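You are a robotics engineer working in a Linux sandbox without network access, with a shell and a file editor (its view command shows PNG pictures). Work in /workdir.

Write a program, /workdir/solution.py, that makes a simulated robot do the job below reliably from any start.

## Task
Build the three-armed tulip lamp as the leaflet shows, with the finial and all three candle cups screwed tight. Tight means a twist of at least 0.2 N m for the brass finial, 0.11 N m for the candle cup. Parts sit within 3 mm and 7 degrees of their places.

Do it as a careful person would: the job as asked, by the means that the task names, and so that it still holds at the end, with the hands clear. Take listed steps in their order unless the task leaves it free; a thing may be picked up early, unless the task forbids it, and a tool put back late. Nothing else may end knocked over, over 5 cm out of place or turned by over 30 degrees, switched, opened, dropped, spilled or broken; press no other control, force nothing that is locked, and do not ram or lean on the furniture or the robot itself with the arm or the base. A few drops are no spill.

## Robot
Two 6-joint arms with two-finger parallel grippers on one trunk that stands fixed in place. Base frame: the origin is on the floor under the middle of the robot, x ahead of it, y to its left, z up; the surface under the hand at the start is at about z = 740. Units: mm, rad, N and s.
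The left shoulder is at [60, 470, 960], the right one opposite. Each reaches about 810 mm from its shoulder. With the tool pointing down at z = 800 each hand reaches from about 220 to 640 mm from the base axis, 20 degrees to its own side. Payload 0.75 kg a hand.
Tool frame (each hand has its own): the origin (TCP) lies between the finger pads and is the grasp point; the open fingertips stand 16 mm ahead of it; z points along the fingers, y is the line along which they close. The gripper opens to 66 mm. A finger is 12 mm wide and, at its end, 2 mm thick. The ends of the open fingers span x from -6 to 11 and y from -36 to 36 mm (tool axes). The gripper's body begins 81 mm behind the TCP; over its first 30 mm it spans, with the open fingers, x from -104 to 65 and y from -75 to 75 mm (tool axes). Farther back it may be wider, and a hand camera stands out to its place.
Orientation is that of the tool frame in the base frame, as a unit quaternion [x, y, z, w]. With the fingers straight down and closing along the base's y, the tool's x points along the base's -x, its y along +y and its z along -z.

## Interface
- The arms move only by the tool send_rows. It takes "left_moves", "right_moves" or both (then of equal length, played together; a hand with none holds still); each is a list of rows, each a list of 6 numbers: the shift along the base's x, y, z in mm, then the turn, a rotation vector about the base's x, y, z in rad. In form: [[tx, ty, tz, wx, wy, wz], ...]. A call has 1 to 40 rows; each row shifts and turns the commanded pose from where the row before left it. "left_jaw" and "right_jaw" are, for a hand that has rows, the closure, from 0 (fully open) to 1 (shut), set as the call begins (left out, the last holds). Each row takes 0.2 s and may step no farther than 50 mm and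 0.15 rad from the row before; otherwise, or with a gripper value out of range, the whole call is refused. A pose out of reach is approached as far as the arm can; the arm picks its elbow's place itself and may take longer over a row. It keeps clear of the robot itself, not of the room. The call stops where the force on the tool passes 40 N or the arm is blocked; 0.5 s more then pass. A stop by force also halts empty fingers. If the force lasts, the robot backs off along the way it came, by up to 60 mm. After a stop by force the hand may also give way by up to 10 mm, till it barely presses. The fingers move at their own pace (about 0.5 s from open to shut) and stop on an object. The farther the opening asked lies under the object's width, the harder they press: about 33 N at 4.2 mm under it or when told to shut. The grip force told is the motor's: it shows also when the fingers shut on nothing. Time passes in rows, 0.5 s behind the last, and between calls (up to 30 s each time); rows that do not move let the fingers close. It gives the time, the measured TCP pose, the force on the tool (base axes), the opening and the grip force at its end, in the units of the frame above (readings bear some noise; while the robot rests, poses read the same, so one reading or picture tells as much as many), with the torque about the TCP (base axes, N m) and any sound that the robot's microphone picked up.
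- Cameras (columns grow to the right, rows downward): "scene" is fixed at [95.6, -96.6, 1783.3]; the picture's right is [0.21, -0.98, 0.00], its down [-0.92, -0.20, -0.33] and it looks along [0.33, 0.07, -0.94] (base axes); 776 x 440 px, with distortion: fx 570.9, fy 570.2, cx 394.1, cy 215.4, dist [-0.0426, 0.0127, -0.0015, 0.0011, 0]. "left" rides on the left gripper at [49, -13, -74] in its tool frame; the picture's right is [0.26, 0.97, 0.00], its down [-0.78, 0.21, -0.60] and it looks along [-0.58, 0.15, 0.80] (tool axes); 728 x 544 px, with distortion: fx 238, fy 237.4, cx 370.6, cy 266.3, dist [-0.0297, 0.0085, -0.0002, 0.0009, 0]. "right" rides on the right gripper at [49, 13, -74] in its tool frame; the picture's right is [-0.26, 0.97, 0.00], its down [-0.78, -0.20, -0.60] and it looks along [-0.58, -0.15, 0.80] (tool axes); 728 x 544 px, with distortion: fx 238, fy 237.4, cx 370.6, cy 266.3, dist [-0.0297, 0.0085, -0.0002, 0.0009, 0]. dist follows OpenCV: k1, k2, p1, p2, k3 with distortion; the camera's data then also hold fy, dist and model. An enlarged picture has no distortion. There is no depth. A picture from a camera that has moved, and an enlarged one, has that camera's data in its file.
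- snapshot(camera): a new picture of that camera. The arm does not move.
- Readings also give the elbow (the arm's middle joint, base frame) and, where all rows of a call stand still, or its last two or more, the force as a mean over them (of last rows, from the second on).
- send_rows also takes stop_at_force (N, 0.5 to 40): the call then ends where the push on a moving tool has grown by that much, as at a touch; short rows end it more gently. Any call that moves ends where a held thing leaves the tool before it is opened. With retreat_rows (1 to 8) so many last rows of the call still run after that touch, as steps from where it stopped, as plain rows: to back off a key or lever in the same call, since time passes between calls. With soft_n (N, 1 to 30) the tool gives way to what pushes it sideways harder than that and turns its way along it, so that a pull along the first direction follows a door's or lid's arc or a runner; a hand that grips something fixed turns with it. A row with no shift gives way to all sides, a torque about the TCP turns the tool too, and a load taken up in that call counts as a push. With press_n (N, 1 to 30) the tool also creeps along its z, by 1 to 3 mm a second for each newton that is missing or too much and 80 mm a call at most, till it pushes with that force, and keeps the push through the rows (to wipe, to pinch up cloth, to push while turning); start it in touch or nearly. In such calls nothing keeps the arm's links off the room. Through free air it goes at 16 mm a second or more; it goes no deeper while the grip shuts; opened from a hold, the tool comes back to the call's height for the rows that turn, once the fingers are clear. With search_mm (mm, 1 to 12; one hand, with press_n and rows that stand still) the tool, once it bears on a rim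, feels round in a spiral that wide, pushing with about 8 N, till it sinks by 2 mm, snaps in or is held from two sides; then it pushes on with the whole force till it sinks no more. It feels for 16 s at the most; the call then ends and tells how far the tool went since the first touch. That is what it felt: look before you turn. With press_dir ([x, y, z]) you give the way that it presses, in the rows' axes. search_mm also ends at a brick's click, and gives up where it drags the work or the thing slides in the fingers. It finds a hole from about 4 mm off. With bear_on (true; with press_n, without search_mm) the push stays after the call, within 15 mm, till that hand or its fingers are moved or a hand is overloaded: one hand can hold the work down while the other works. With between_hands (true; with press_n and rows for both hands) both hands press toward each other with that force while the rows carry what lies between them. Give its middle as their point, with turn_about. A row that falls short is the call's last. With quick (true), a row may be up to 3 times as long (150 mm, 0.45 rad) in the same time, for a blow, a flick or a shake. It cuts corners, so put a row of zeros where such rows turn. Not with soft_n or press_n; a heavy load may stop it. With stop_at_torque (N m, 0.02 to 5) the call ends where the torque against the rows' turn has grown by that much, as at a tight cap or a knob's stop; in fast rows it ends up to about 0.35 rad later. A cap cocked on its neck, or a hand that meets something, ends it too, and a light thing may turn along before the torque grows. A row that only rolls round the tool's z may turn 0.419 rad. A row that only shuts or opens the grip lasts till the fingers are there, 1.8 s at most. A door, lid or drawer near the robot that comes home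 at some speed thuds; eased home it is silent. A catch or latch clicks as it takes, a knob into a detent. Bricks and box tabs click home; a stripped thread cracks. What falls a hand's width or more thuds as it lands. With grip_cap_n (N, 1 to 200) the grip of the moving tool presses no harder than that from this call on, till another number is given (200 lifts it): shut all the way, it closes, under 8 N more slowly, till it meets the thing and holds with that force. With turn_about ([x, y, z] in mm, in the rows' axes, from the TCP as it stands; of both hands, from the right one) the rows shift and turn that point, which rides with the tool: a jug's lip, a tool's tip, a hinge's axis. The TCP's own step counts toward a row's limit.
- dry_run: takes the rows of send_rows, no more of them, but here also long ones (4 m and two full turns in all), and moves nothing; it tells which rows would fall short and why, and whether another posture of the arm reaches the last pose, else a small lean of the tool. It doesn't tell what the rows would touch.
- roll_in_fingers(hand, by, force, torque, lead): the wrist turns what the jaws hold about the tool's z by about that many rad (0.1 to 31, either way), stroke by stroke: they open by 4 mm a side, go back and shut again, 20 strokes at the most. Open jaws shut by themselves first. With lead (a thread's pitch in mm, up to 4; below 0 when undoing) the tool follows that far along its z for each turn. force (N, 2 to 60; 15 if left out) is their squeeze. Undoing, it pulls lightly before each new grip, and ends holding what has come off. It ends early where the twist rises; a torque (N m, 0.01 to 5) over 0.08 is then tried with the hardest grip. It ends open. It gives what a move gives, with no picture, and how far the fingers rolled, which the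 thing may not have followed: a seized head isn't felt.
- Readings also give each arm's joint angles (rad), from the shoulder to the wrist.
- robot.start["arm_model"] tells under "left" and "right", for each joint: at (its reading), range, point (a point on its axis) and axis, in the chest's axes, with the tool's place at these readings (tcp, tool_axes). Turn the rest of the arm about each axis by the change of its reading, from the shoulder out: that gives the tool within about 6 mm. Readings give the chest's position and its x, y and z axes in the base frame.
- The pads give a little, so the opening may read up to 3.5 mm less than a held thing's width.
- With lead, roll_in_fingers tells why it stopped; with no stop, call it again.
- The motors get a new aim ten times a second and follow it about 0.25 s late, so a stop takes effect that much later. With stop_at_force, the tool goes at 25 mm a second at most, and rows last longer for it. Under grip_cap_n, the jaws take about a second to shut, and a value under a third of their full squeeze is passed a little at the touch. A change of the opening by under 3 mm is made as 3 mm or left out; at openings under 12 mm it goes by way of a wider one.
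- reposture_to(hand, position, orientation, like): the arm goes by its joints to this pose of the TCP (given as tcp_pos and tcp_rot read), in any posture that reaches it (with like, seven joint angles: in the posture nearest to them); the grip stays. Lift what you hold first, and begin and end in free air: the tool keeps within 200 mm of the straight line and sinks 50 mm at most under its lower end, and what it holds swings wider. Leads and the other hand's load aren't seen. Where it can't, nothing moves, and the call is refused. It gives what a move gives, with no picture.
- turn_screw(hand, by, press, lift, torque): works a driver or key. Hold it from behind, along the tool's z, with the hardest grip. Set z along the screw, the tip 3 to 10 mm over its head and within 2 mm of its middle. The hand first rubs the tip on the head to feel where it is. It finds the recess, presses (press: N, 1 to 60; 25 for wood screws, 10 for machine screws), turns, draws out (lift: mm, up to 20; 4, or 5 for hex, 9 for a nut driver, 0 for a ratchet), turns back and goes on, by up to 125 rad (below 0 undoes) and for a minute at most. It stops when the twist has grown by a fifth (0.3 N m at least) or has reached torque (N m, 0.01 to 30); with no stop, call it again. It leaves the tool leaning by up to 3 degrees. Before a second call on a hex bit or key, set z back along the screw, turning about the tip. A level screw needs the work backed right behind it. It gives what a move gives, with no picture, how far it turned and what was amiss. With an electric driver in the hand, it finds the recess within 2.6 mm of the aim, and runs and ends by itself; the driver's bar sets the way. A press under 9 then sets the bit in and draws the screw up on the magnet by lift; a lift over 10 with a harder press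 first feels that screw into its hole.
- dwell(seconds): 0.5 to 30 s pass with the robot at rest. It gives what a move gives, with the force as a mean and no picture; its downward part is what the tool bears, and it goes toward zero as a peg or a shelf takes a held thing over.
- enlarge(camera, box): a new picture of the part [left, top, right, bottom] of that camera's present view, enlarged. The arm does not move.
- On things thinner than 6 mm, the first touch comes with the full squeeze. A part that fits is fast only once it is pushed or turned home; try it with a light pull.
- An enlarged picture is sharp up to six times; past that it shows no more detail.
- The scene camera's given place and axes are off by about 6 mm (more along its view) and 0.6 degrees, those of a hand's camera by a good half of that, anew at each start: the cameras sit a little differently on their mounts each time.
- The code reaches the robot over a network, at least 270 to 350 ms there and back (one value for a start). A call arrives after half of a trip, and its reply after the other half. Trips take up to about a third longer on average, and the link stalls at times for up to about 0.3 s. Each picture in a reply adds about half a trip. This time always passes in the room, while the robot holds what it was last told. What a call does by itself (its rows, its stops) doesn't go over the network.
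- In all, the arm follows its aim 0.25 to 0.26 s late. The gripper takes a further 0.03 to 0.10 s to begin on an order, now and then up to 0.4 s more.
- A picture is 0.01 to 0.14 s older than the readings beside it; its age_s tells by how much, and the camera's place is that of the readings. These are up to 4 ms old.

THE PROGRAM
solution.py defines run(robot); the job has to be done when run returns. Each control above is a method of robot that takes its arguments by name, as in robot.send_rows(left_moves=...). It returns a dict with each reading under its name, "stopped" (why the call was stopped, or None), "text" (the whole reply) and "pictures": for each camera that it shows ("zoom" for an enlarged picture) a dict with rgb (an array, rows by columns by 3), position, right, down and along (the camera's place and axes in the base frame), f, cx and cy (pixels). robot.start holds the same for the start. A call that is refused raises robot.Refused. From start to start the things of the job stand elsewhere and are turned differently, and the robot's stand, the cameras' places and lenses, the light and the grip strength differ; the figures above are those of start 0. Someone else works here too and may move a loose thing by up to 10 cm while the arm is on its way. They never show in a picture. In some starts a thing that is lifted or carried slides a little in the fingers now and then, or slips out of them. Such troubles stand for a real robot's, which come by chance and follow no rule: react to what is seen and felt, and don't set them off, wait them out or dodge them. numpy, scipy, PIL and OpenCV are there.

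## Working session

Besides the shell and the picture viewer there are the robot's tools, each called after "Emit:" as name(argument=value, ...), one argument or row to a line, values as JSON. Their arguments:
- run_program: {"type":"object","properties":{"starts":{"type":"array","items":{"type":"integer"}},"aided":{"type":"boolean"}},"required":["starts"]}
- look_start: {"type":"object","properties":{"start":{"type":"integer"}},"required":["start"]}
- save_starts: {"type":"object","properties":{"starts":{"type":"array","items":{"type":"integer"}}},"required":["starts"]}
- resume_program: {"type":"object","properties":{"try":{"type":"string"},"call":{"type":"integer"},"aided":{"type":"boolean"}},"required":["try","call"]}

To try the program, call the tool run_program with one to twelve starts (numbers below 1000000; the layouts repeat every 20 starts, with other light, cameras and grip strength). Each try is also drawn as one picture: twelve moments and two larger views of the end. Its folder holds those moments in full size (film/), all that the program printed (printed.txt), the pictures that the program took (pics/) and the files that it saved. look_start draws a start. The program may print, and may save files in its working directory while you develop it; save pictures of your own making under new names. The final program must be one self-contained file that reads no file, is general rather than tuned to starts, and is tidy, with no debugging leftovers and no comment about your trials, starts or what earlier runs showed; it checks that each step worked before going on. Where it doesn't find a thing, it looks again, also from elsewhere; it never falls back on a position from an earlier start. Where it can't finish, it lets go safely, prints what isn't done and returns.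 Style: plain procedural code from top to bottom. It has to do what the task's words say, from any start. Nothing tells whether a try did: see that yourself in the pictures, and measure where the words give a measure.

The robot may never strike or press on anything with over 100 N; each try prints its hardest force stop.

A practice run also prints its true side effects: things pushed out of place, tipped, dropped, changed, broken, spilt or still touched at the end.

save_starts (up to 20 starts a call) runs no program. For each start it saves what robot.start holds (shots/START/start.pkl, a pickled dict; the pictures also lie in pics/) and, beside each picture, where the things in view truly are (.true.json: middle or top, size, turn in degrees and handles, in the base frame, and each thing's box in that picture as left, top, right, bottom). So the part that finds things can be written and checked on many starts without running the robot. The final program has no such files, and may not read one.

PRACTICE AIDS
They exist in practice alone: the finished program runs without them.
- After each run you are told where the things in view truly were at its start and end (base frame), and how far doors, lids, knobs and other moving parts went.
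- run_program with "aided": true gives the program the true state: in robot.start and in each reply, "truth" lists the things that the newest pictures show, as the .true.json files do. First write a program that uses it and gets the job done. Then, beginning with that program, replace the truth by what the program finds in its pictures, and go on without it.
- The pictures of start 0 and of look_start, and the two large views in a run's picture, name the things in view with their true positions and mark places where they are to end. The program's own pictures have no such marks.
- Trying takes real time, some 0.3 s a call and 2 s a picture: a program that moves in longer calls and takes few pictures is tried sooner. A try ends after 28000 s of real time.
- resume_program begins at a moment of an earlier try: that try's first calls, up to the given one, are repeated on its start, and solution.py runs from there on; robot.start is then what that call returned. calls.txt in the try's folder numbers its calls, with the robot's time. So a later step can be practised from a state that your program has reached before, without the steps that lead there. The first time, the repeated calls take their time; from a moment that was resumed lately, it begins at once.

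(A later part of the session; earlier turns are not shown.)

```bash
cd /workdir && cat src/h_job.py
```

```text
# ---------------------------------------------------------------- looking round

# Where the hands look from: x, y (mirrored for the left hand), z, azimuth and tilt in degrees.
LOOKOUTS = [(360, -200, 960, 50, 0), (300, -330, 960, 0, 0), (480, -260, 990, 0, -10), (480, -460, 990, -20, -10),
            (300, -400, 960, 110, -10), (330, -480, 960, -40, 0), (330, -100, 960, 60, -10), (470, -150, 990, 20, -10),
            (280, -230, 960, -60, 0), (560, -350, 990, 20, 0), (270, -170, 960, 110, -10)]


def go_to_lookout(world, hand, k):
    x, y, z, yaw, tilt = LOOKOUTS[k]
    mirror = -np.sign(hand['points'][1, 1])
    T = pose((x, mirror * y, z), pointing_down(deg(mirror * yaw), deg(tilt)))
    points, hulls = obstacles(world), moving_hulls(hand)
    while clearance(hulls, T, points) < 25:
        T = raised(T, 20)
    if np.linalg.norm(miss_of(hand, T)) > 15:
        travel(world, hand, within_reach(hand, T, None)[0])


def look_round(world, hand, kinds=tuple(PARTS)):
    """Checks the known things against a whole picture, and looks in it for the missing ones."""
    view = photograph(world, hand)
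    review(world, hand, view)
    search(world, hand, view, kinds)


def survey(world, side, kinds, least=0):
    """Looks from one place after the other until no part of these kinds is missing."""
    hand = take_turn(world, side)
    for k in range(len(LOOKOUTS)):
        if k >= least and not any(missing(world, kind) for kind in kinds):
            break
        go_to_lookout(world, hand, k)
        look_round(world, hand, kinds)


def find_all(world):
    """Looks for all missing parts, first with the hand on whose side they belong."""
    for own in (True, False):
        for side in world['hands']:
            kinds = [kind for kind in PARTS if missing(world, kind) and (PARTS[kind]['side'] == side) == own]
            if kinds:
                survey(world, side, kinds)


# ---------------------------------------------------------------- picking up and putting down

def clear_above(T, thing, gap):
    """The pose T, raised till the fingertips are that far over the top of a thing."""
    return raised(T, cloud_of(thing)[:, 2].max() - lowest(gripper_hulls(66), T) + gap)


def shut_on(hand, kind, squeeze):
    relax(hand)
    set_jaw(hand, 0, squeeze)
    if not -5 < hand['width'] - PARTS[kind]['width'] < 3:
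        raise Trouble(f'the fingers have not closed on the {kind}')


def check_grip(world, hand):
    """Finds how the held part lies in the fingers now; it may have slid."""
    held = hand['held']
    part = PARTS[held['kind']]
    if hand['width'] > part['width'] - 7:
        loosen(world, [held], (0.1, 0.05, 0.2, 0.001, 0.003, 0.001), part['pad'])
        for margin, spread in ((10, (2, 0.3, 4, 0.03, 0.1, 0.02)), (30, (5, 0.5, 8, 0.1, 0.3, 0.05))):
            view = photograph(world, hand, carry(tool_pose(hand), cloud_of(held)), margin)
            if observe_moved(world, hand, view, held, [held], spread, part['pad'], 0.33):
                return
    raise Trouble(f"the {held['kind']} is not where it should be in the fingers")


def reach_for(world, hand, thing, goal=None, rise=0.0):
    """Takes a close look at a thing and shuts the fingers on it in a way that suits its goal; gives that grip."""
    kind, part = thing['kind'], PARTS[thing['kind']]
    set_jaw(hand, opening_for(kind))
    grip = choose_grip(world, hand, thing, goal, rise)
    set_jaw(hand, 66)
    travel(world, hand, vantage(world, hand, clear_above(thing['pose'] @ grip, thing, 22), [thing]))
    look_round(world, hand)
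    if not known(world, thing) or not observe(world, hand, photograph(world, hand, cloud_of(thing)), thing, 0.3):
        raise Trouble(f'the {kind} is no longer where it was')
    set_jaw(hand, opening_for(kind))
    T = thing['pose'] @ grip
    if np.isinf(awkwardness(hand, T, 40, moving_hulls(hand), obstacles(world, [thing]))) or not permitted(hand, T):
        grip = choose_grip(world, hand, thing, goal, rise)
        T = thing['pose'] @ grip
    travel(world, hand, clear_above(T, thing, 14))
    if -miss_of(hand, T)[2] > 30:
        move(hand, raised(T, 22), 8)
    close_in(hand, T, 1.0, part['pad'])
    shut_on(hand, kind, part['squeeze'])
    return grip


def pick_up(world, hand, thing, goal=None, rise=0.0):
    """Grips a loose thing, which counts as held from now on."""
    kind, part = thing['kind'], PARTS[thing['kind']]
    grip = reach_for(world, hand, thing, goal, rise)
    if kind in RACKS:
        world['emptied'].append(dict(thing))
    in_hand = inv(tool_pose(hand)) @ thing['pose']
    in_hand[1, 3] -= carry(in_hand @ grip, part['pad'])[1]
    forget(world, thing)
    hand['held'] = enter(world, kind, 'held', in_hand, np.zeros(6))
    loosen(world, [hand['held']], (0.5, 0.25, 0.6, 0.006, 0.008, 0.015), part['pad'])
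    check_grip(world, hand)


def lift(world, hand):
    """Draws the held part up off the table or out of its rack."""
    T = tool_pose(hand)
    for height in (10, 20, 32):
        move(hand, raised(T, height), 6, free=False)
        if -miss_of(hand, T)[2] < height - 16:
            move(hand, T, 6, free=False)
            raise Trouble(f"the {hand['held']['kind']} is stuck")
    check_grip(world, hand)


def lower(hand, T, entry, end, push):
    """Lowers the tool in short steps over the pose T till it is down to end or held up. The soft arm presses with
    a few newtons before it counts as held up, and harder, by push, once it is well below the entry."""
    height = -miss_of(hand, T)[2]
    while True:
        height -= 5.5
        move(hand, raised(T, height), 4, free=False)
        reached = -miss_of(hand, T)[2]
        if reached > height + (push if end + 1 < reached < entry - 5 else 4) or reached < end - 4:
            return reached


def draw_off(hand, thing):
    """Opens the fingers and draws them off a part."""
    set_jaw(hand, opening_for(thing['kind']))
    move(hand, within_reach(hand, clear_above(tool_pose(hand), thing, 14), hand['q'])[0], 10)
    set_jaw(hand, 66)


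def part_with(world, hand, state, T, spread, base=None):
    """The held part counts from now on as standing at the pose T."""
    held, hand['held'] = hand['held'], None
    forget(world, held)
    return enter(world, held['kind'], state, T, spread, base)


def leave_standing(world, hand, yaw=0.0):
    """Lets go of the held part, which stands on the table, and looks where it is."""
    kind = hand['held']['kind']
    relax(hand)
    at = tool_pose(hand) @ hand['held']['pose']
    T = upright(*at[:2, 3], TABLE, yaw_of(at) if PARTS[kind]['period'] else yaw)
    thing = part_with(world, hand, 'loose', T, (2.5, 2.5, *standing_spread(kind)[2:]))
    draw_off(hand, thing)
    travel(world, hand, vantage(world, hand, raised(tool_pose(hand), 15), [thing]))
    if not observe(world, hand, photograph(world, hand, cloud_of(thing)), thing):
        forget(world, thing)
        raise Trouble(f'the {kind} does not stand where it was put')
    return thing


def in_the_way(world, kind, xy, margin=0.0):
    """Whether a loose part would be hit there by the foot on its way, or be out of reach under the lamp's arms."""
    site, foot = np.array(world['site'][:2]), [thing for thing in world['things'] if thing['kind'] == 'foot'][0]
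    way = np.linspace(foot['pose'][:2, 3], site, 20)
    return np.linalg.norm(way - xy, axis=1).min() < PARTS['foot']['radius'] + PARTS[kind]['radius'] + 10 + margin or \
        kind in ('pan', 'cup', 'candle', 'shade') and np.linalg.norm(xy - site) < 155 + margin


def free_spot(world, hand, kind):
    """A place on the table with room all round, not far from the hand."""
    points, here = obstacles(world)[:, :2], tool_pose(hand)[:2, 3]
    options = []
    for x in np.arange(250, 480, 15):
        for y in np.arange(*world['span'], 15):
            reach = np.linalg.norm((x, y) - hand['points'][1, :2])
            if 240 < reach < 480 and not in_the_way(world, kind, np.array([x, y]), 20):
                room = np.linalg.norm(points - (x, y), axis=1).min() - PARTS[kind]['radius']
                options.append((min(room, 70) - 0.05 * np.linalg.norm((x, y) - here), x, y))
    return upright(*max(options)[1:], TABLE)


def put_down(world, hand):
    """Stands the held part on the table where it is out of the way."""
    goal = free_spot(world, hand, hand['held']['kind'])
    goal = goal @ best_spin(world, hand, goal, 40)
    travel(world, hand, raised(goal @ inv(hand['held']['pose']), 35))
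    check_grip(world, hand)
    T = goal @ inv(hand['held']['pose'])
    close_in(hand, raised(T, 8), 4)
    lower(hand, T, 0, 0, 4)
    leave_standing(world, hand)


# ---------------------------------------------------------------- building

# In the leaflet's order: the part that carries a part, its seat there, the parts that show where that is, and its play.
SEATS = {'bead': ('foot', (0, 0, 60), ('foot',), (0.4, 0.4, 0.2, 0.002, 0.002, 0.001)),
         'hub': ('foot', (0, 0, 88), ('foot', 'bead'), (0.4, 0.4, 0.2, 0.003, 0.003, 0.04)),
         'finial': ('foot', (0, 0, 120), ('hub', 'foot'), (0.2, 0.2, 0.4, 0.002, 0.002, 0.001)),
         'arm': ('hub', (24, 0, 20), ('hub',), (0.5, 0.5, 0.3, 0.015, 0.015, 0.025)),
         'pan': ('arm', (71, 0, 21), ('arm',), (0.4, 0.4, 0.3, 0.004, 0.004, 0.001)),
         'cup': ('arm', (71, 0, 24), ('pan', 'arm'), (0.2, 0.2, 0.4, 0.003, 0.003, 0.001)),
         'candle': ('cup', (0, 0, 16), ('cup', 'pan'), (0.5, 0.5, 1.0, 0.02, 0.02, 0.001)),
         'shade': ('cup', (0, 0, 16), ('cup', 'pan', 'candle'), (0.8, 0.8, 0.5, 0.01, 0.01, 0.001))}


def built(world, kind, branch=0):
    """The part of this kind on that branch of the lamp, or on its stem; None if there is none yet."""
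    return next((thing for thing in things_of(world, 'built', kind) if PARTS[kind]['count'] == 1 or thing['branch'] == branch), None)


def seat_of(world, kind, branch):
    base, at = SEATS[kind][:2]
    return built(world, base, branch)['pose'] @ upright(0, 0, 0, branch * deg(120) if kind == 'arm' else 0) @ pose(at)


def seated(world, kind, branch, T):
    """The pose in its seat that a part takes from the pose T nearby."""
    seat, period = seat_of(world, kind, branch), PARTS[kind]['period'] or 0.001
    return seat @ upright(0, 0, 0, period * np.rint(yaw_of(inv(seat) @ T) / period))


def marks_of(world, kind, branch):
    return [built(world, mark, branch) for mark in SEATS[kind][2]]


def with_riders(world, thing):
    """A part of the lamp and, if it is an arm, all that it carries."""
    riders = [built(world, kind, thing['branch']) for kind in ('pan', 'cup', 'candle', 'shade') if thing['kind'] == 'arm']
    return [thing] + [rider for rider in riders if rider]


def off_seat(world, kind, branch, T):
    """How far the pose T is beside and above a seat."""
    x, y, z = (inv(seat_of(world, kind, branch)) @ T)[:3, 3]
    return np.hypot(x, y), z


def look_at_lamp(world, hand, marks, fresh=None):
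    """Takes a close look at these parts of the lamp, which may have been nudged as a whole, and at a fresh part,
    which may not sit where it should. Tells whether any of the marks is seen, and whether the fresh part is."""
    points = np.vstack([cloud_of(thing) for thing in marks + [fresh] * bool(fresh)])
    view = photograph(world, hand, points[points[:, 2] > min(points[:, 2].max() - 75, marks[0]['pose'][2, 3] + 60)])
    seen, axis = False, built(world, 'foot')['pose'][:3, 3]
    for thing in marks:
        if seen:
            observe(world, hand, view, thing)
        else:
            seen = observe_moved(world, hand, view, thing, things_of(world, 'built'), (2.5, 2.5, 0, 0, 0, 0.04), axis)
    return seen, fresh and observe_moved(world, hand, view, fresh, with_riders(world, fresh), (0.7, 0.7, 4, 0.05, 0.05, 0.02), fresh['pose'][:3, 3], 0.3)


def find_lamp(world, hand):
    """Finds the lamp again after it may have been pushed or turned, and checks that its arms are still home."""
    stem = [thing for thing in (built(world, 'hub'), built(world, 'foot')) if thing]
    travel(world, hand, viewpoint(world, hand, stem[0]))
    view = photograph(world, hand)
    for thing, spread in zip(stem[::-1], ((12, 12, 0, 0, 0, 0.05), (0, 0, 0, 0, 0, 0.2))):
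        observe_moved(world, hand, view, thing, things_of(world, 'built'), spread, stem[-1]['pose'][:3, 3])
    for arm in things_of(world, 'built', 'arm'):
        arm['sound'] = inspect(world, hand, arm)


def press_in(world, hand, branch, T):
    """Lowers the held part toward its seat, at which the tool has the pose T; tells whether it can be left there."""
    kind, part = hand['held']['kind'], PARTS[hand['held']['kind']]
    reached = lower(hand, T, part['entry'], part['thread'], part['push'])
    check_grip(world, hand)
    beside, above = off_seat(world, kind, branch, tool_pose(hand) @ hand['held']['pose'])
    _p('REACHED', kind, branch, '%.1f' % reached, _s(difference(seat_of(world, kind, branch), tool_pose(hand) @ hand['held']['pose'])))
    return beside < 5 and -6 < above < (0.6 * part['entry'] + 0.4 * part['thread'] if part['push'] > 5 or part['thread'] else 2.5)


def insert(world, hand, branch):
    """Brings the held part into its seat (a screw: onto the start of its thread)."""
    held = hand['held']
    kind, part = held['kind'], PARTS[held['kind']]
    entry, marks = part['entry'], marks_of(world, kind, branch)
    spin = best_spin(world, hand, seat_of(world, kind, branch), entry + 12)
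    for _ in range(5):
        travel(world, hand, vantage(world, hand, raised(seat_of(world, kind, branch) @ spin @ inv(held['pose']), entry + 22), marks))
        check_grip(world, hand)
        if not look_at_lamp(world, hand, marks)[0]:
            raise Trouble(f'the place for the {kind} is not seen')
        T = seat_of(world, kind, branch) @ spin @ inv(held['pose'])
        travel(world, hand, raised(T, entry + 24))
        close_in(hand, raised(T, entry + 2.5), 0.8, carry(held['pose'], (0, 0, part['cloud'][:, 2].min())))
        if press_in(world, hand, branch, T):
            return
        move(hand, raised(T, entry + 12), 8, free=False)
    raise Trouble(f'the {kind} does not go into its place')


def leave_on_lamp(world, hand, branch):
    """Stops pressing; the held part now belongs to the lamp."""
    kind, at = hand['held']['kind'], tool_pose(hand) @ hand['held']['pose']
    above = off_seat(world, kind, branch, at)[1]
    T = raised(seated(world, kind, branch, at), PARTS[kind]['thread'] or above * (above > 2.5))
    relax(hand)
    thing = part_with(world, hand, 'built', T, SEATS[kind][3], built(world, SEATS[kind][0], branch))
    thing['branch'] = branch
    loosen(world, things_of(world, 'built'), (0.5, 0.5, 0, 0, 0, 0.008), built(world, 'foot')['pose'][:3, 3])
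    return thing


def screw_grip(hand, thing, wrist):
    """The pose in which the tool holds a screw from straight above, with the wrist's last joint at that angle."""
    T = thing['pose'] @ holding(thing['kind'], PARTS[thing['kind']]['grips'][0][0], 0)
    T = T @ upright(0, 0, 0, yaw_of(inv(T) @ tool_pose(hand)))
    q = joints_for(hand, T, hand['q'])
    return T @ upright(0, 0, 0, wrist - (hand['q'] if q is None else q)[5])


def take_again(world, hand, thing, wrist, squeeze):
    """Opens the fingers, winds the wrist back to that angle and grips the screw anew."""
    kind = thing['kind']
    off = difference(screw_grip(hand, thing, hand['q'][5]), tool_pose(hand))
    set_jaw(hand, opening_for(kind))
    if np.linalg.norm(off[:3]) < 15 and np.linalg.norm(off[3:5]) < 0.08:
        move(hand, raised(tool_pose(hand), 8), 8, free=False)
        roll(hand, wrist - hand['q'][5], 2)
    else:
        travel(world, hand, clear_above(screw_grip(hand, thing, wrist), thing, 10))
    if not any(look_at_lamp(world, hand, marks_of(world, kind, thing['branch']), thing)):
        raise Trouble(f'the {kind} is not where it was')
    T = screw_grip(hand, thing, hand['q'][5])
    close_in(hand, T, 1.8)
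    shut_on(hand, kind, squeeze)
    return T


def tighten(hand, T, needed):
    """Turns the gripped screw in small steps while bearing down on it, so that the lamp stays put;
    tells whether it took well more than the needed twist, beyond the wrist's own friction."""
    move(hand, raised(T, -10), 5, free=False)
    start, felt, wanted = hand['q'][5], [0.0, 0.0], needed + 0.085
    while len(felt) < 32 and np.mean(felt[-2:]) < wanted:
        roll(hand, 0.03 if felt[-1] < wanted else 0.005, 2)
        felt.append(hand['twist'] - 0.035)
    _p('TIGHTEN', _f(felt, 2), 'turned %.3f' % (hand['q'][5] - start))
    roll(hand, -felt[-1] / 10)
    relax(hand, 2)
    return np.mean(felt[-2:]) >= wanted or np.mean(sorted(felt)[-4:]) > needed + 0.045


def screw(world, hand, thing):
    """Runs a part down its thread with a light grip, stroke by stroke, and tightens it."""
    kind = thing['kind']
    for _ in range(16):
        take_again(world, hand, thing, -2.7, 12)
        relax(hand, 4)
        start = hand['q'][5]
        ran = roll(hand, 2.7 - start, stop_at_torque=0.07)
        thing['pose'] = raised(thing['pose'], -(hand['q'][5] - start) / (2 * np.pi))
        loosen(world, [thing], (0, 0, 0.3, 0, 0, 0), thing['pose'][:3, 3])
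        _p('STROKE', kind, ran, '%.2f' % (hand['q'][5] - start), 'twist %.2f' % hand['twist'], _f(off_seat(world, kind, thing['branch'], thing['pose'])))
        if not ran:
            T = take_again(world, hand, thing, -1.0, 200)
            if off_seat(world, kind, thing['branch'], thing['pose'])[1] < 2.5 and tighten(hand, T, PARTS[kind]['tight']):
                thing['tight'] = True
                return
    raise Trouble(f'the {kind} does not get tight')


def inspect(world, hand, thing):
    """Tells whether a part of the lamp sits in its place."""
    kind, branch = thing['kind'], thing['branch']
    marks = marks_of(world, kind, branch)
    for near in (np.linalg.norm(middle_of(thing) - tool_pose(hand)[:3, 3]) < 100, False):
        travel(world, hand, vantage(world, hand, raised(tool_pose(hand), 5), [thing]) if near else viewpoint(world, hand, thing, marks[:1]))
        if look_at_lamp(world, hand, marks, thing)[1]:
            beside, above = off_seat(world, kind, branch, thing['pose'])
            _p('BUILT', kind, branch, _s(difference(seat_of(world, kind, branch), thing['pose'])))
            return beside < 2.5 and above < 2
    if len(with_riders(world, thing)) == 1:
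        forget(world, thing)
    raise Trouble(f'the {kind} is not seen in its place')


def press_home(world, hand, thing):
    """Grips a part that has stuck above its seat and pushes it down."""
    kind, part = thing['kind'], PARTS[thing['kind']]
    grip = reach_for(world, hand, thing)
    seat = seated(world, kind, thing['branch'], thing['pose'])
    lower(hand, seat @ grip, np.inf, 0, part['push'])
    relax(hand)
    shift, stack = seat @ inv(thing['pose']), with_riders(world, thing)
    for other in stack:
        other['pose'] = shift @ other['pose']
    loosen(world, stack, SEATS[kind][3], seat[:3, 3])
    draw_off(hand, thing)


def fetch(world, hand, kind, seat):
    """Lifts a loose part of this kind: one that has not been tried yet, is clear of the robot and near its seat."""
    loose = things_of(world, 'loose', kind)
    if not loose:
        raise Trouble(f'no {kind} is found')
    thing = min(loose, key=lambda thing: (thing.get('tries', 0), middle_of(thing)[0] < 240, np.linalg.norm(middle_of(thing) - seat[:3, 3])))
    thing['tries'] = thing.get('tries', 0) + 1
    pick_up(world, hand, thing, seat, PARTS[kind]['entry'] + 12)
    lift(world, hand)


def mount(world, kind, branch):
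    """Fits a part to the lamp, going on from wherever an earlier attempt has left it."""
    part = PARTS[kind]
    hand, thing = take_turn(world, part['side']), built(world, kind, branch)
    if thing is None:
        if not hand['held']:
            fetch(world, hand, kind, seat_of(world, kind, branch))
        insert(world, hand, branch)
        thing = leave_on_lamp(world, hand, branch)
        _save(world, 'in_%s%d' % (kind, branch))
        if not part['thread']:
            draw_off(hand, thing)
    for attempt in range(3):
        if part['thread'] and (attempt or not thing.get('tight')):
            screw(world, hand, thing)
            draw_off(hand, thing)
        elif attempt:
            press_home(world, hand, thing)
        if inspect(world, hand, thing):
            thing['sound'] = True
            look_round(world, hand)
            if kind == 'cup':
                built(world, 'arm', branch)['sound'] = inspect(world, hand, built(world, 'arm', branch))
            _save(world, 'done_%s%d' % (kind, branch))
            return
    raise Trouble(f'the {kind} does not sit in its place')


def choose_site(world):
    """Where the lamp is to stand, and the direction of its first arm, so that both hands reach all its studs."""
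    fixed = np.vstack([cloud_of(thing) for thing in things_of(world, 'loose', 'arm')] + [carry(T, P) for P, T in racks(world)])
    left, right = (world['hands'][side]['points'][1, :2] for side in ('left', 'right'))
    options = []
    for x in (265, 280, 295):
        for y in np.arange(-140, 20, 5):
            if np.linalg.norm(fixed[:, :2] - (x, y), axis=1).min() < 68 + 16:
                continue
            for yaw in deg(np.arange(15, 100, 5)):
                around = yaw + deg([0, 120, 240])
                studs = (x, y) + 95 * np.c_[np.cos(around), np.sin(around)]
                far_left, far_right = (np.linalg.norm(studs - shoulder, axis=1).max() for shoulder in (left, right))
                options.append((far_left + 5 * max(far_right - 550, 0), (x, y, yaw)))
    return min(options)[1]


def place_foot(world):
    """Clears the site and slides the heavy foot there, taking some of its weight."""
    for thing in things_of(world, 'loose'):
        if thing['kind'] not in ('foot', *RACKS) and in_the_way(world, thing['kind'], thing['pose'][:2, 3]):
            hand = take_turn(world, PARTS[thing['kind']]['side'])
            pick_up(world, hand, thing)
            lift(world, hand)
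            put_down(world, hand)
    hand, goal = take_turn(world, 'right'), upright(*world['site'][:2], TABLE)
    if not hand['held']:
        pick_up(world, hand, things_of(world, 'loose', 'foot')[0], goal, 80)
    T = goal @ best_spin(world, hand, goal, 80) @ inv(hand['held']['pose'])
    move(hand, raised(tool_pose(hand), 7), 4, free=False)
    move(hand, raised(T, 7), 8, free=False)
    move(hand, T, 4, free=False)
    check_grip(world, hand)
    leave_standing(world, hand, world['site'][2]).update(state='built', branch=0, sound=True)
    _save(world, 'done_foot')


def recover(world):
    """Frees the hands after a step that went wrong, and finds out where things are now."""
    hand = world['hands'][world['turn']]
    if hand['held']:
        set_jaw(hand, 0, PARTS[hand['held']['kind']]['squeeze'])
        if hand['width'] < PARTS[hand['held']['kind']]['width'] - 7:
            forget(world, hand['held'])
            hand['held'] = None
        elif hand['held']['kind'] in ('foot', 'arm'):
            return
        else:
            put_down(world, hand)
    set_jaw(hand, min(hand['width'] + 12, 66))
    if clearance(moving_hulls(hand), tool_pose(hand), obstacles(world)) < 15 or tool_pose(hand)[2, 3] < TABLE + 100:
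        move(hand, within_reach(hand, raised(tool_pose(hand), 55), hand['q'])[0], 8)
    set_jaw(hand, 66)
    look_round(world, hand)
    if built(world, 'foot'):
        find_lamp(world, hand)
    find_all(world)


def open_places(world):
    """The places of the lamp that are not finished, in the leaflet's order."""
    return [(kind, branch) for kind in PARTS for branch in range(PARTS[kind]['count'])
            if not (built(world, kind, branch) or {}).get('sound')]


def next_step(world):
    """Does the next step; of three like ones, that farthest from the hand, so that the others are not in its way."""
    kind = open_places(world)[0][0]
    if kind == 'foot':
        return place_foot(world)
    shoulder = world['hands'][PARTS[kind]['side']]['points'][1]
    branches = [branch for other, branch in open_places(world) if other == kind]
    mount(world, kind, max(branches, key=lambda k: np.linalg.norm(seat_of(world, kind, k)[:3, 3] - shoulder)))


def build(world):
    failures, shaken = 0, False
    while open_places(world) and failures < 3:
        try:
            if shaken:
                recover(world)
            next_step(world)
            failures, shaken = 0, False
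        except Trouble as trouble:
            _p('TROUBLE', trouble)
            print(f'{trouble}; trying again')
            failures, shaken = failures + 1, True


def run(robot):
    world = new_world(robot)
    for side in ('left', 'right'):
        hand, views = take_turn(world, side), []
        for k in (1, 0):
            go_to_lookout(world, hand, k)
            views.append(photograph(world, hand))
        find_mount(hand, views)
        survey(world, side, [kind for kind in PARTS if PARTS[kind]['side'] == side], 5)
    find_all(world)
    across = [middle_of(thing)[1] for thing in world['things']]
    world['span'], world['site'] = (min(across), max(across) + 10), choose_site(world)
    _save(world, 'survey')
    report(world)
    try:
        build(world)
    finally:
        report(world)
    print('not done:', open_places(world))
    take_turn(world, None)
```

```bash
cd /workdir && cat src/z_dev.py build.sh ctx.sh mkres.py sf.py tools.py; ls; ls runs 2>/dev/null | tail -20
```

```text
# ================================================================ development only
import pickle as _pk, time as _tm, os as _os, traceback as _tb
_D = dict(n=0, t=0.0, shots=0, log=None, sheet=[])
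def _p(*a):
    if _D['log'] is None: _D['log'] = open('dev.txt', 'w')
    print('[%d %.0fs]' % (_D['n'], _D['t']), *a, file=_D['log'], flush=True)
def _f(v, n=1): return '(' + ' '.join('%.*f' % (n, x) for x in np.ravel(v)) + ')'
def _s(v): return _f(v[:3], 2) + _f(np.array(v[3:]) * 1000, 0)
def _truth(truth):
    known = _D.setdefault('truth', [])
    for t in truth:
        same = [k for k in known if k['name'] == t['name'] and not k.get('used')]
        k = min(same, key=lambda k: np.linalg.norm(np.subtract(k['centre'], t['centre'])), default=None)
        if k is None or np.linalg.norm(np.subtract(k['centre'], t['centre'])) > 2.5 or abs(k['tilt'] - t['tilt']) > 2 or ('foot' in t['name'] and abs(k['yaw'] - t['yaw']) > 1.5):
            if k is not None or _D['n'] > 60: _p('      TRUTH', t['name'], _f(t['centre'], 0), 'yaw', t['yaw'], 'tilt', t['tilt'])
            if k is not None and ('foot' in t['name'] or np.linalg.norm(np.subtract(k['centre'], t['centre'])) < 40): known.remove(k)
            known.append(dict(t))
class _Log:
    def __init__(s, robot):
        s._r = robot; s.start = robot.start; s.Refused = robot.Refused; s.f = open('log.pkl', 'wb')
    def __getattr__(s, name):
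        fn = getattr(s._r, name)
        def call(**kw):
            _D['n'] += 1
            r = fn(**kw); _D['t'] = r.get('t', _D['t'])
            if name in ('snapshot', 'enlarge'): _D['pics'] = _D.get('pics', 0) + 1
            _pk.dump((_D['n'], name, kw, {k: v for k, v in r.items() if k != 'pictures'}), s.f); s.f.flush()
            if r.get('truth'): _truth(r['truth'])
            odd = [k for k in r if ' ' in k and 'allow a turn' not in k and 'joint' not in k and 'chest' not in k and 'mean force' not in k and 'stops so far' not in k]
            if name == 'dry_run': _p('   dry', r['text'][:10], r['text'][25:100])
            elif r.get('stopped') and 'torque grew' not in r['stopped']: _p('REPLY', r['stopped'][:75])
            elif odd and name != 'enlarge' and not r.get('stopped'): _p('REPLY', str({k[:20]: r[k] for k in odd})[:130])
            return r
        return call
def _overlay(view, items, T, others, label):
    im = np.clip(view['image'][..., ::-1], 0, 255).astype(np.uint8)
    d = drawn(view, items, T, others)
    _D['shots'] += 1
    if not d: return
    uv = np.vstack([project(view, carry(T, X)) for _, X, _, _ in d])
    lo = np.maximum(uv.min(0) - 20, 0).astype(int); hi = np.minimum(uv.max(0) + 20, view['size']).astype(int)
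    k = 400 / (hi - lo).max(); im = cv2.resize(im[lo[1]:hi[1], lo[0]:hi[0]], None, fx=k, fy=k, interpolation=cv2.INTER_CUBIC)
    for m, X, N, outer in d:
        uv = project(view, carry(T, X)); o, s = edges_across(view, m, uv, unit((N @ T[:3, :3].T)[:, :2]), outer, 3)
        for p, g in zip(uv, (s * np.exp(-0.5 * (o / 1.2) ** 2)).max(1)):
            cv2.circle(im, tuple(int(x) for x in np.rint(((p - lo + 0.5) * k - 0.5) * 16)), 15, (255, 0, 0) if g > 0.2 else (0, 0, 255), -1, cv2.LINE_AA, 4)
    out = np.zeros((400, 400, 3), np.uint8); im = im[::-1, ::-1][:400, :400]; out[:im.shape[0], :im.shape[1]] = im
    cv2.putText(out, label, (2, 13), 0, 0.45, (0, 255, 255), 1)
    _os.makedirs('fits', exist_ok=True)
    cv2.imwrite('fits/%04d_%s.jpg' % (_D['shots'], '_'.join(label.split()[:2])), out)
_view_of = view_of
def view_of(picture, gains):
    return dict(_view_of(picture, gains), index=_D.get('pics', 0), gains=gains)
_scenery = scenery
def scenery(world, hand, tool=None, without=None):
    _D['scene'] = (dict(things=[t for t in world['things'] if t is not without], emptied=world['emptied']),
                   dict(hand, robot=None, held=None if hand['held'] is without else hand['held']))
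    return _scenery(world, hand, tool, without)
_best_fit = best_fit
def best_fit(view, items, middle, expected, doubt, others):
    r = _best_fit(view, items, middle, expected, doubt, others)
    kind = next((k for k in PARTS if PARTS[k]['items'] is items), '?')
    import sys
    who = sys._getframe(1).f_code.co_name
    if who == 'match': who = sys._getframe(2).f_code.co_name
    if who.startswith('observe'): who = sys._getframe(3).f_code.co_name
    label = '%d %s %s z%.1f sh%.2f n%d su%.1f' % (_D['n'], kind, who, view['f'] / 238, r['share'], r['count'], r['surprise'])
    _p('   fit#%d' % (_D['shots'] + 1), label, _s(r['step']))
    _overlay(view, items, r['pose'], others, label)
    if 'ff' not in _D: _D['ff'] = open('fits.pkl', 'wb')
    _pk.dump(dict(no=_D['shots'], label=label, kind=kind, who=who, index=view['index'], gains=view['gains'], expected=expected, doubt=doubt, scene=_D['scene'], result=r), _D['ff']); _D['ff'].flush()
    return r
_follow = follow
def follow(hand, path, free=True, rest=1):
    _follow(hand, path, free, rest)
    T = tool_pose(hand, path[-1])
    _p('  move', hand['side'][0], len(path), 'free' if free else 'touch', _f(T[:3, 3]), 'miss', _s(step_between(tool_pose(hand), T)), 'F', _f(hand.get('force', [0]), 0))
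_take_reading = take_reading
def take_reading(hand, reply):
    _take_reading(hand, reply); hand['force'] = reply[hand['side'] + '_ft_force']
def report(world):
    for hand in world['hands'].values():
        _p(hand['side'], 'error', _f(hand['error'][:6] * 1000, 0), _f(hand['error'][6:9]), _s(hand['error'][9:]), 'friction', _f(hand['friction'], 2), 'mount', _s(difference(hand['told_mount'], hand['mount'])))
    for t in world['things']:
        _p(t['kind'], t['state'], _f(middle_of(t)), 'z %.1f yaw %.0f lean %.1f' % (t['pose'][2, 3], np.degrees(yaw_of(t['pose'])), np.degrees(lean_of(t['pose']))))
    print('missing', {k: missing(world, k) for k in PARTS if missing(world, k)}, 't', _D['t'], 'calls', _D['n'], 'cpu', round(_tm.process_time()))
def _save(world, tag):
    w = dict(world, hands={s: dict(h, robot=None) for s, h in world['hands'].items()})
    _pk.dump(w, open('state_%04d_%s.pkl' % (_D['n'], tag), 'wb'))
def _resumed(world): build(world)
_run = run
def run(robot):
    try:
        if robot.start['t'] > 1:
            import base64
            _D['n'], world = _pk.loads(base64.b64decode(_RESUME)); r = _Log(robot)
            for h in world['hands'].values(): h['robot'] = r
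            try: _resumed(world)
            finally: report(world)
        else:
            _run(_Log(robot))
    except Exception:
        _p(_tb.format_exc()); print(_tb.format_exc()[-700:])
#!/bin/bash
# usage: build.sh [final]
cd /workdir/src
cat a_geom.py b_shapes.py c_fit.py d_parts.py e_arm.py f_see.py g_plan.py h_job.py > ../solution.py
if [ "$1" != final ]; then cat z_dev.py $1 >> ../solution.py; fi
cd .. && python3 -c "import solution" && rm -rf __pycache__ && wc -l solution.py
#!/bin/sh
# ctx.sh RUN START A B [pattern]
awk -F'[][ ]' -v a=$3 -v b=$4 '$2>=a && $2<=b' runs/$(printf %03d $1)_start$2/dev.txt | grep -E "${5:-.}" | sed 's/  */ /g; s/^\[\([0-9]*\) [0-9]*s\]/\1/' | cut -c1-${W:-125}
# usage: mkres.py RUN START TAG [extra.py]  -> builds solution.py with the state embedded; prints the call number
import sys,glob,pickle,base64,os
from tools import rundir
d=rundir((int(sys.argv[1]),int(sys.argv[2])))
f=sorted(glob.glob(d+'/state_*%s*.pkl'%sys.argv[3]))[-1]
n=int(os.path.basename(f).split('_')[1])
open('src/resume_state.py','w').write('\n_RESUME = %r\n'%base64.b64encode(pickle.dumps((n,pickle.load(open(f,'rb'))))).decode()+(open('src/'+sys.argv[4]).read() if len(sys.argv)>4 else ''))
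os.system('./build.sh resume_state.py')
print(f,n); os.system('grep -n "" %s/calls.txt | sed -n "%d,%dp" | cut -c1-120'%(d,n-1,n+2))
# usage: sf.py RUN START no no ...   -> v/a.png
import sys,glob,cv2
from tools import sheet,rundir
d=rundir((int(sys.argv[1]),int(sys.argv[2]))) if sys.argv[2]!='-' else rundir(int(sys.argv[1]))
nos=[]
for a in sys.argv[3:]:
    if '-' in a: x,y=a.split('-');nos+=list(range(int(x),int(y)+1))
    else: nos.append(int(a))
fs=[glob.glob(d+'/fits/%04d_*'%n) for n in nos]
sheet([cv2.imread(f[0]) for f in fs if f],'v/a.png',4 if len(nos)<=8 else 5,1 if len(nos)<=8 else 0.85)
import pickle,glob,numpy as np,cv2,json,os
from scipy.spatial.transform import Rotation as Rot
np.set_printoptions(suppress=True,linewidth=220,precision=3)
def rundir(n):
    return glob.glob('/workdir/runs/%03d_*'%n)[0]
def load(n):
    L=[]
    with open(rundir(n)+'/log.pkl','rb') as f:
        while True:
            try: L.append(pickle.load(f))
            except EOFError: break
    return L
def fk(m,q):
    R=np.eye(3);p=np.zeros(3)
    for i in range(7):
        a=np.array(m['axis'][i]);
        if not a.any(): continue
        a=a/np.linalg.norm(a)
        Ri=Rot.from_rotvec(a*(q[i]-m['at'][i])).as_matrix(); c=np.array(m['point'][i])
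        p=p+R@(c-Ri@c); R=R@Ri
    return R@np.array(m['tcp'])+p+[0,0,960], R@np.array(m['tool_axes']).T
J6=[0,1,3,4,5,6]
class Kin:
    def __init__(s,m):
        s.at=np.array(m['at'])[J6]; s.pt=np.array(m['point'])[J6]+[0,0,960]; a=np.array(m['axis'])[J6]; s.ax=a/np.linalg.norm(a,axis=1)[:,None]
        s.tcp=np.array(m['tcp'])+[0,0,960]; s.R0=Rot.from_matrix(np.array(m['tool_axes']).T).as_matrix()
    def fk(s,q):
        R=np.eye(3);p=np.zeros(3);A=[];C=[]
        for i in range(6):
            A.append(R@s.ax[i]);C.append(R@s.pt[i]+p)
            Ri=cv2.Rodrigues(s.ax[i]*(q[i]-s.at[i]))[0]
            p=p+R@(s.pt[i]-Ri@s.pt[i]);R=R@Ri
        P=R@s.tcp+p;A=np.array(A);C=np.array(C)
        return P,R@s.R0,np.vstack([np.cross(A,P-C).T,A.T])
    def ik(s,P,R,q):
        q=np.array(q,float)
        for it in range(30):
            p,r,J=s.fk(q)
            e=np.r_[P-p,Rot.from_matrix(R@r.T).as_rotvec()]
            dq=np.linalg.solve(J,e); q+=dq*min(1,0.3/max(1e-9,abs(dq).max()))
            if abs(dq).max()<1e-7: break
        return q
def plot(series,fn,w=1300,h=150):
    """series: list of panels; each panel a list of (x,y) or y arrays"""
    cols=[(200,0,0),(0,0,220),(0,150,0),(0,140,200),(160,0,160),(90,90,90)]
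    out=[]
    for pn in series:
        im=np.full((h,w,3),255,np.uint8)
        pn=[(np.arange(len(s)),np.asarray(s,float)) if not isinstance(s,tuple) else (np.asarray(s[0],float),np.asarray(s[1],float)) for s in pn]
        xs=np.concatenate([s[0] for s in pn]);ys=np.concatenate([s[1] for s in pn])
        x0,x1,y0,y1=np.nanmin(xs),np.nanmax(xs),np.nanmin(ys),np.nanmax(ys)+1e-9
        X=lambda x:(60+(x-x0)/(x1-x0+1e-9)*(w-70)).astype(int);Y=lambda y:(h-12-(y-y0)/(y1-y0)*(h-24)).astype(int)
        for v in np.linspace(y0,y1,5):
            yy=int(Y(np.array(v)));cv2.line(im,(60,yy),(w,yy),(220,220,220));cv2.putText(im,'%.3g'%v,(0,yy+4),0,0.4,(0,0,0))
        for v in np.linspace(x0,x1,11):
            xx=int(X(np.array(v)));cv2.line(im,(xx,0),(xx,h),(220,220,220));cv2.putText(im,'%.4g'%v,(xx-10,h-1),0,0.35,(0,0,0))
        for s,c in zip(pn,cols):
            ok=np.isfinite(s[1]);pts=np.c_[X(s[0][ok]),Y(s[1][ok])].astype(np.int32)
            cv2.polylines(im,[pts],False,c,1)
            for p in pts: cv2.circle(im,tuple(map(int,p)),1,c,-1)
        out.append(im)
    cv2.imwrite(fn,np.vstack(out))
def sheet(files,out,cols=2,scale=1.0,rot=False):
    ims=[cv2.imread(f) if isinstance(f,str) else f for f in files]
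    if rot: ims=[np.ascontiguousarray(i[::-1,::-1]) for i in ims]
    if scale!=1: ims=[cv2.resize(i,None,fx=scale,fy=scale,interpolation=cv2.INTER_AREA if scale<1 else cv2.INTER_CUBIC) for i in ims]
    h=max(i.shape[0] for i in ims);w=max(i.shape[1] for i in ims)
    rows=(len(ims)+cols-1)//cols
    S=np.zeros((rows*h,cols*w,3),np.uint8)
    for k,(i,f) in enumerate(zip(ims,files)):
        i=i.copy()
        if isinstance(f,str): cv2.putText(i,os.path.basename(f)[:-4],(3,14),0,0.5,(0,255,255),1)
        S[k//cols*h:k//cols*h+i.shape[0],k%cols*w:k%cols*w+i.shape[1]]=i
    cv2.imwrite(out,S)
def pics(n,pat='*'): return sorted(glob.glob(rundir(n)+'/pics/'+pat+'.png'))
def rundir(n):
    if isinstance(n,str): return '/workdir/runs/'+n
    if isinstance(n,tuple): return glob.glob('/workdir/runs/%03d_*start%d'%n)[0]
    return sorted(glob.glob('/workdir/runs/%03d_*'%n))[0]
build.sh
ctx.sh
dev.py
e1.py
ed.py
lag.py
mkres.py
models.py
pics
reg.py
rp.py
runs
s2.py
sf.py
shots
show_layouts.py
solution.py
src
src_v1
start0
t1.py
t10.py
t11.py
t12.py
t2.py
t3.py
t4.py
t5.py
t6.py
t7.py
t8.py
t9.py
tools.py
tq.py
v
016_start0
017_start0
018_start0
018_start3
018_start6
018_start9
019_start9
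020_start0
020_start3
020_start9
021_start1
021_start10
021_start11
021_start12
021_start2
021_start4
021_start5
021_start6
021_start7
021_start8
```

```bash
cd /workdir && grep -n "fit#59[0-9]\|fit#60[0-9]" runs/021_start12/dev.txt | cut -c1-140; python3 sf.py 21 12 597-604
```

```text
1473:[1089 2144s]    fit#590 1089 pan review z1.0 sh0.75 n302 su0.7 (0.22 1.58 -0.96)(7 -2 1)
1475:[1091 2151s]    fit#591 1091 hub look_at_lamp z3.0 sh0.69 n316 su1.1 (0.24 -0.51 0.10)(4 -2 3)
1476:[1091 2151s]    fit#592 1091 hub look_at_lamp z3.0 sh0.69 n316 su0.6 (0.24 -0.51 0.12)(4 -2 3)
1477:[1091 2151s]    fit#593 1091 arm look_at_lamp z3.0 sh0.49 n144 su1.1 (0.41 -0.15 1.20)(4 -0 4)
1478:[1091 2151s]    fit#594 1091 arm look_at_lamp z3.0 sh0.49 n139 su1.0 (0.33 -0.51 0.30)(-1 -17 15)
1484:[1098 2170s]    fit#595 1098 candle review z1.0 sh0.79 n175 su0.9 (0.09 -0.71 -0.50)(-3 -8 -0)
1485:[1098 2170s]    fit#596 1098 candle review z1.0 sh0.72 n169 su0.7 (0.23 0.34 -0.64)(3 -7 0)
1486:[1098 2170s]    fit#597 1098 candle review z1.0 sh0.86 n167 su0.8 (0.10 -0.21 -0.27)(7 -5 -0)
1487:[1099 2170s]    fit#598 1099 candle reach_for z3.5 sh0.84 n175 su0.5 (-0.42 -0.02 0.50)(-2 2 -0)
1495:[1110 2188s]    fit#599 1110 candle check_grip z2.7 sh0.31 n163 su1.9 (0.05 1.28 0.05)(27 2 -11)
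1496:[1110 2188s]    fit#600 1110 candle check_grip z2.7 sh0.30 n164 su0.9 (0.10 1.34 0.05)(28 2 4)
1497:[1111 2188s]    fit#601 1111 candle check_grip z1.8 sh0.32 n164 su1.5 (-0.03 1.14 0.04)(24 2 -8)
1498:[1111 2188s]    fit#602 1111 candle check_grip z1.8 sh0.41 n145 su3.4 (26.94 2.15 -7.16)(34 -726 19)
1505:[1115 2195s]    fit#603 1115 candle check_grip z3.4 sh0.30 n223 su0.9 (-0.49 -0.27 -0.92)(-6 2 2)
1506:[1115 2195s]    fit#604 1115 candle check_grip z3.4 sh0.36 n231 su2.3 (-13.72 -0.20 5.10)(-7 229 -9)
1510:[1118 2204s]    fit#605 1118 candle check_grip z3.2 sh0.35 n231 su0.5 (-0.34 -0.20 1.19)(-2 1 -0)
1511:[1118 2204s]    fit#606 1118 candle check_grip z3.2 sh0.36 n232 su0.6 (-0.61 -0.20 2.23)(-2 20 1)
1529:[1131 2229s]    fit#607 1131 candle leave_standing z4.4 sh0.31 n181 su0.6 (-0.44 0.76 1.33)(-5 -5 0)
1531:[1134 2231s]    fit#608 1134 candle review z1.0 sh0.73 n179 su0.4 (-2.18 -1.99 3.43)(7 -7 -0)
1532:[1134 2231s]    fit#609 1134 candle review z1.0 sh0.83 n170 su0.2 (-0.53 -0.87 0.67)(1 -1 -0)
```

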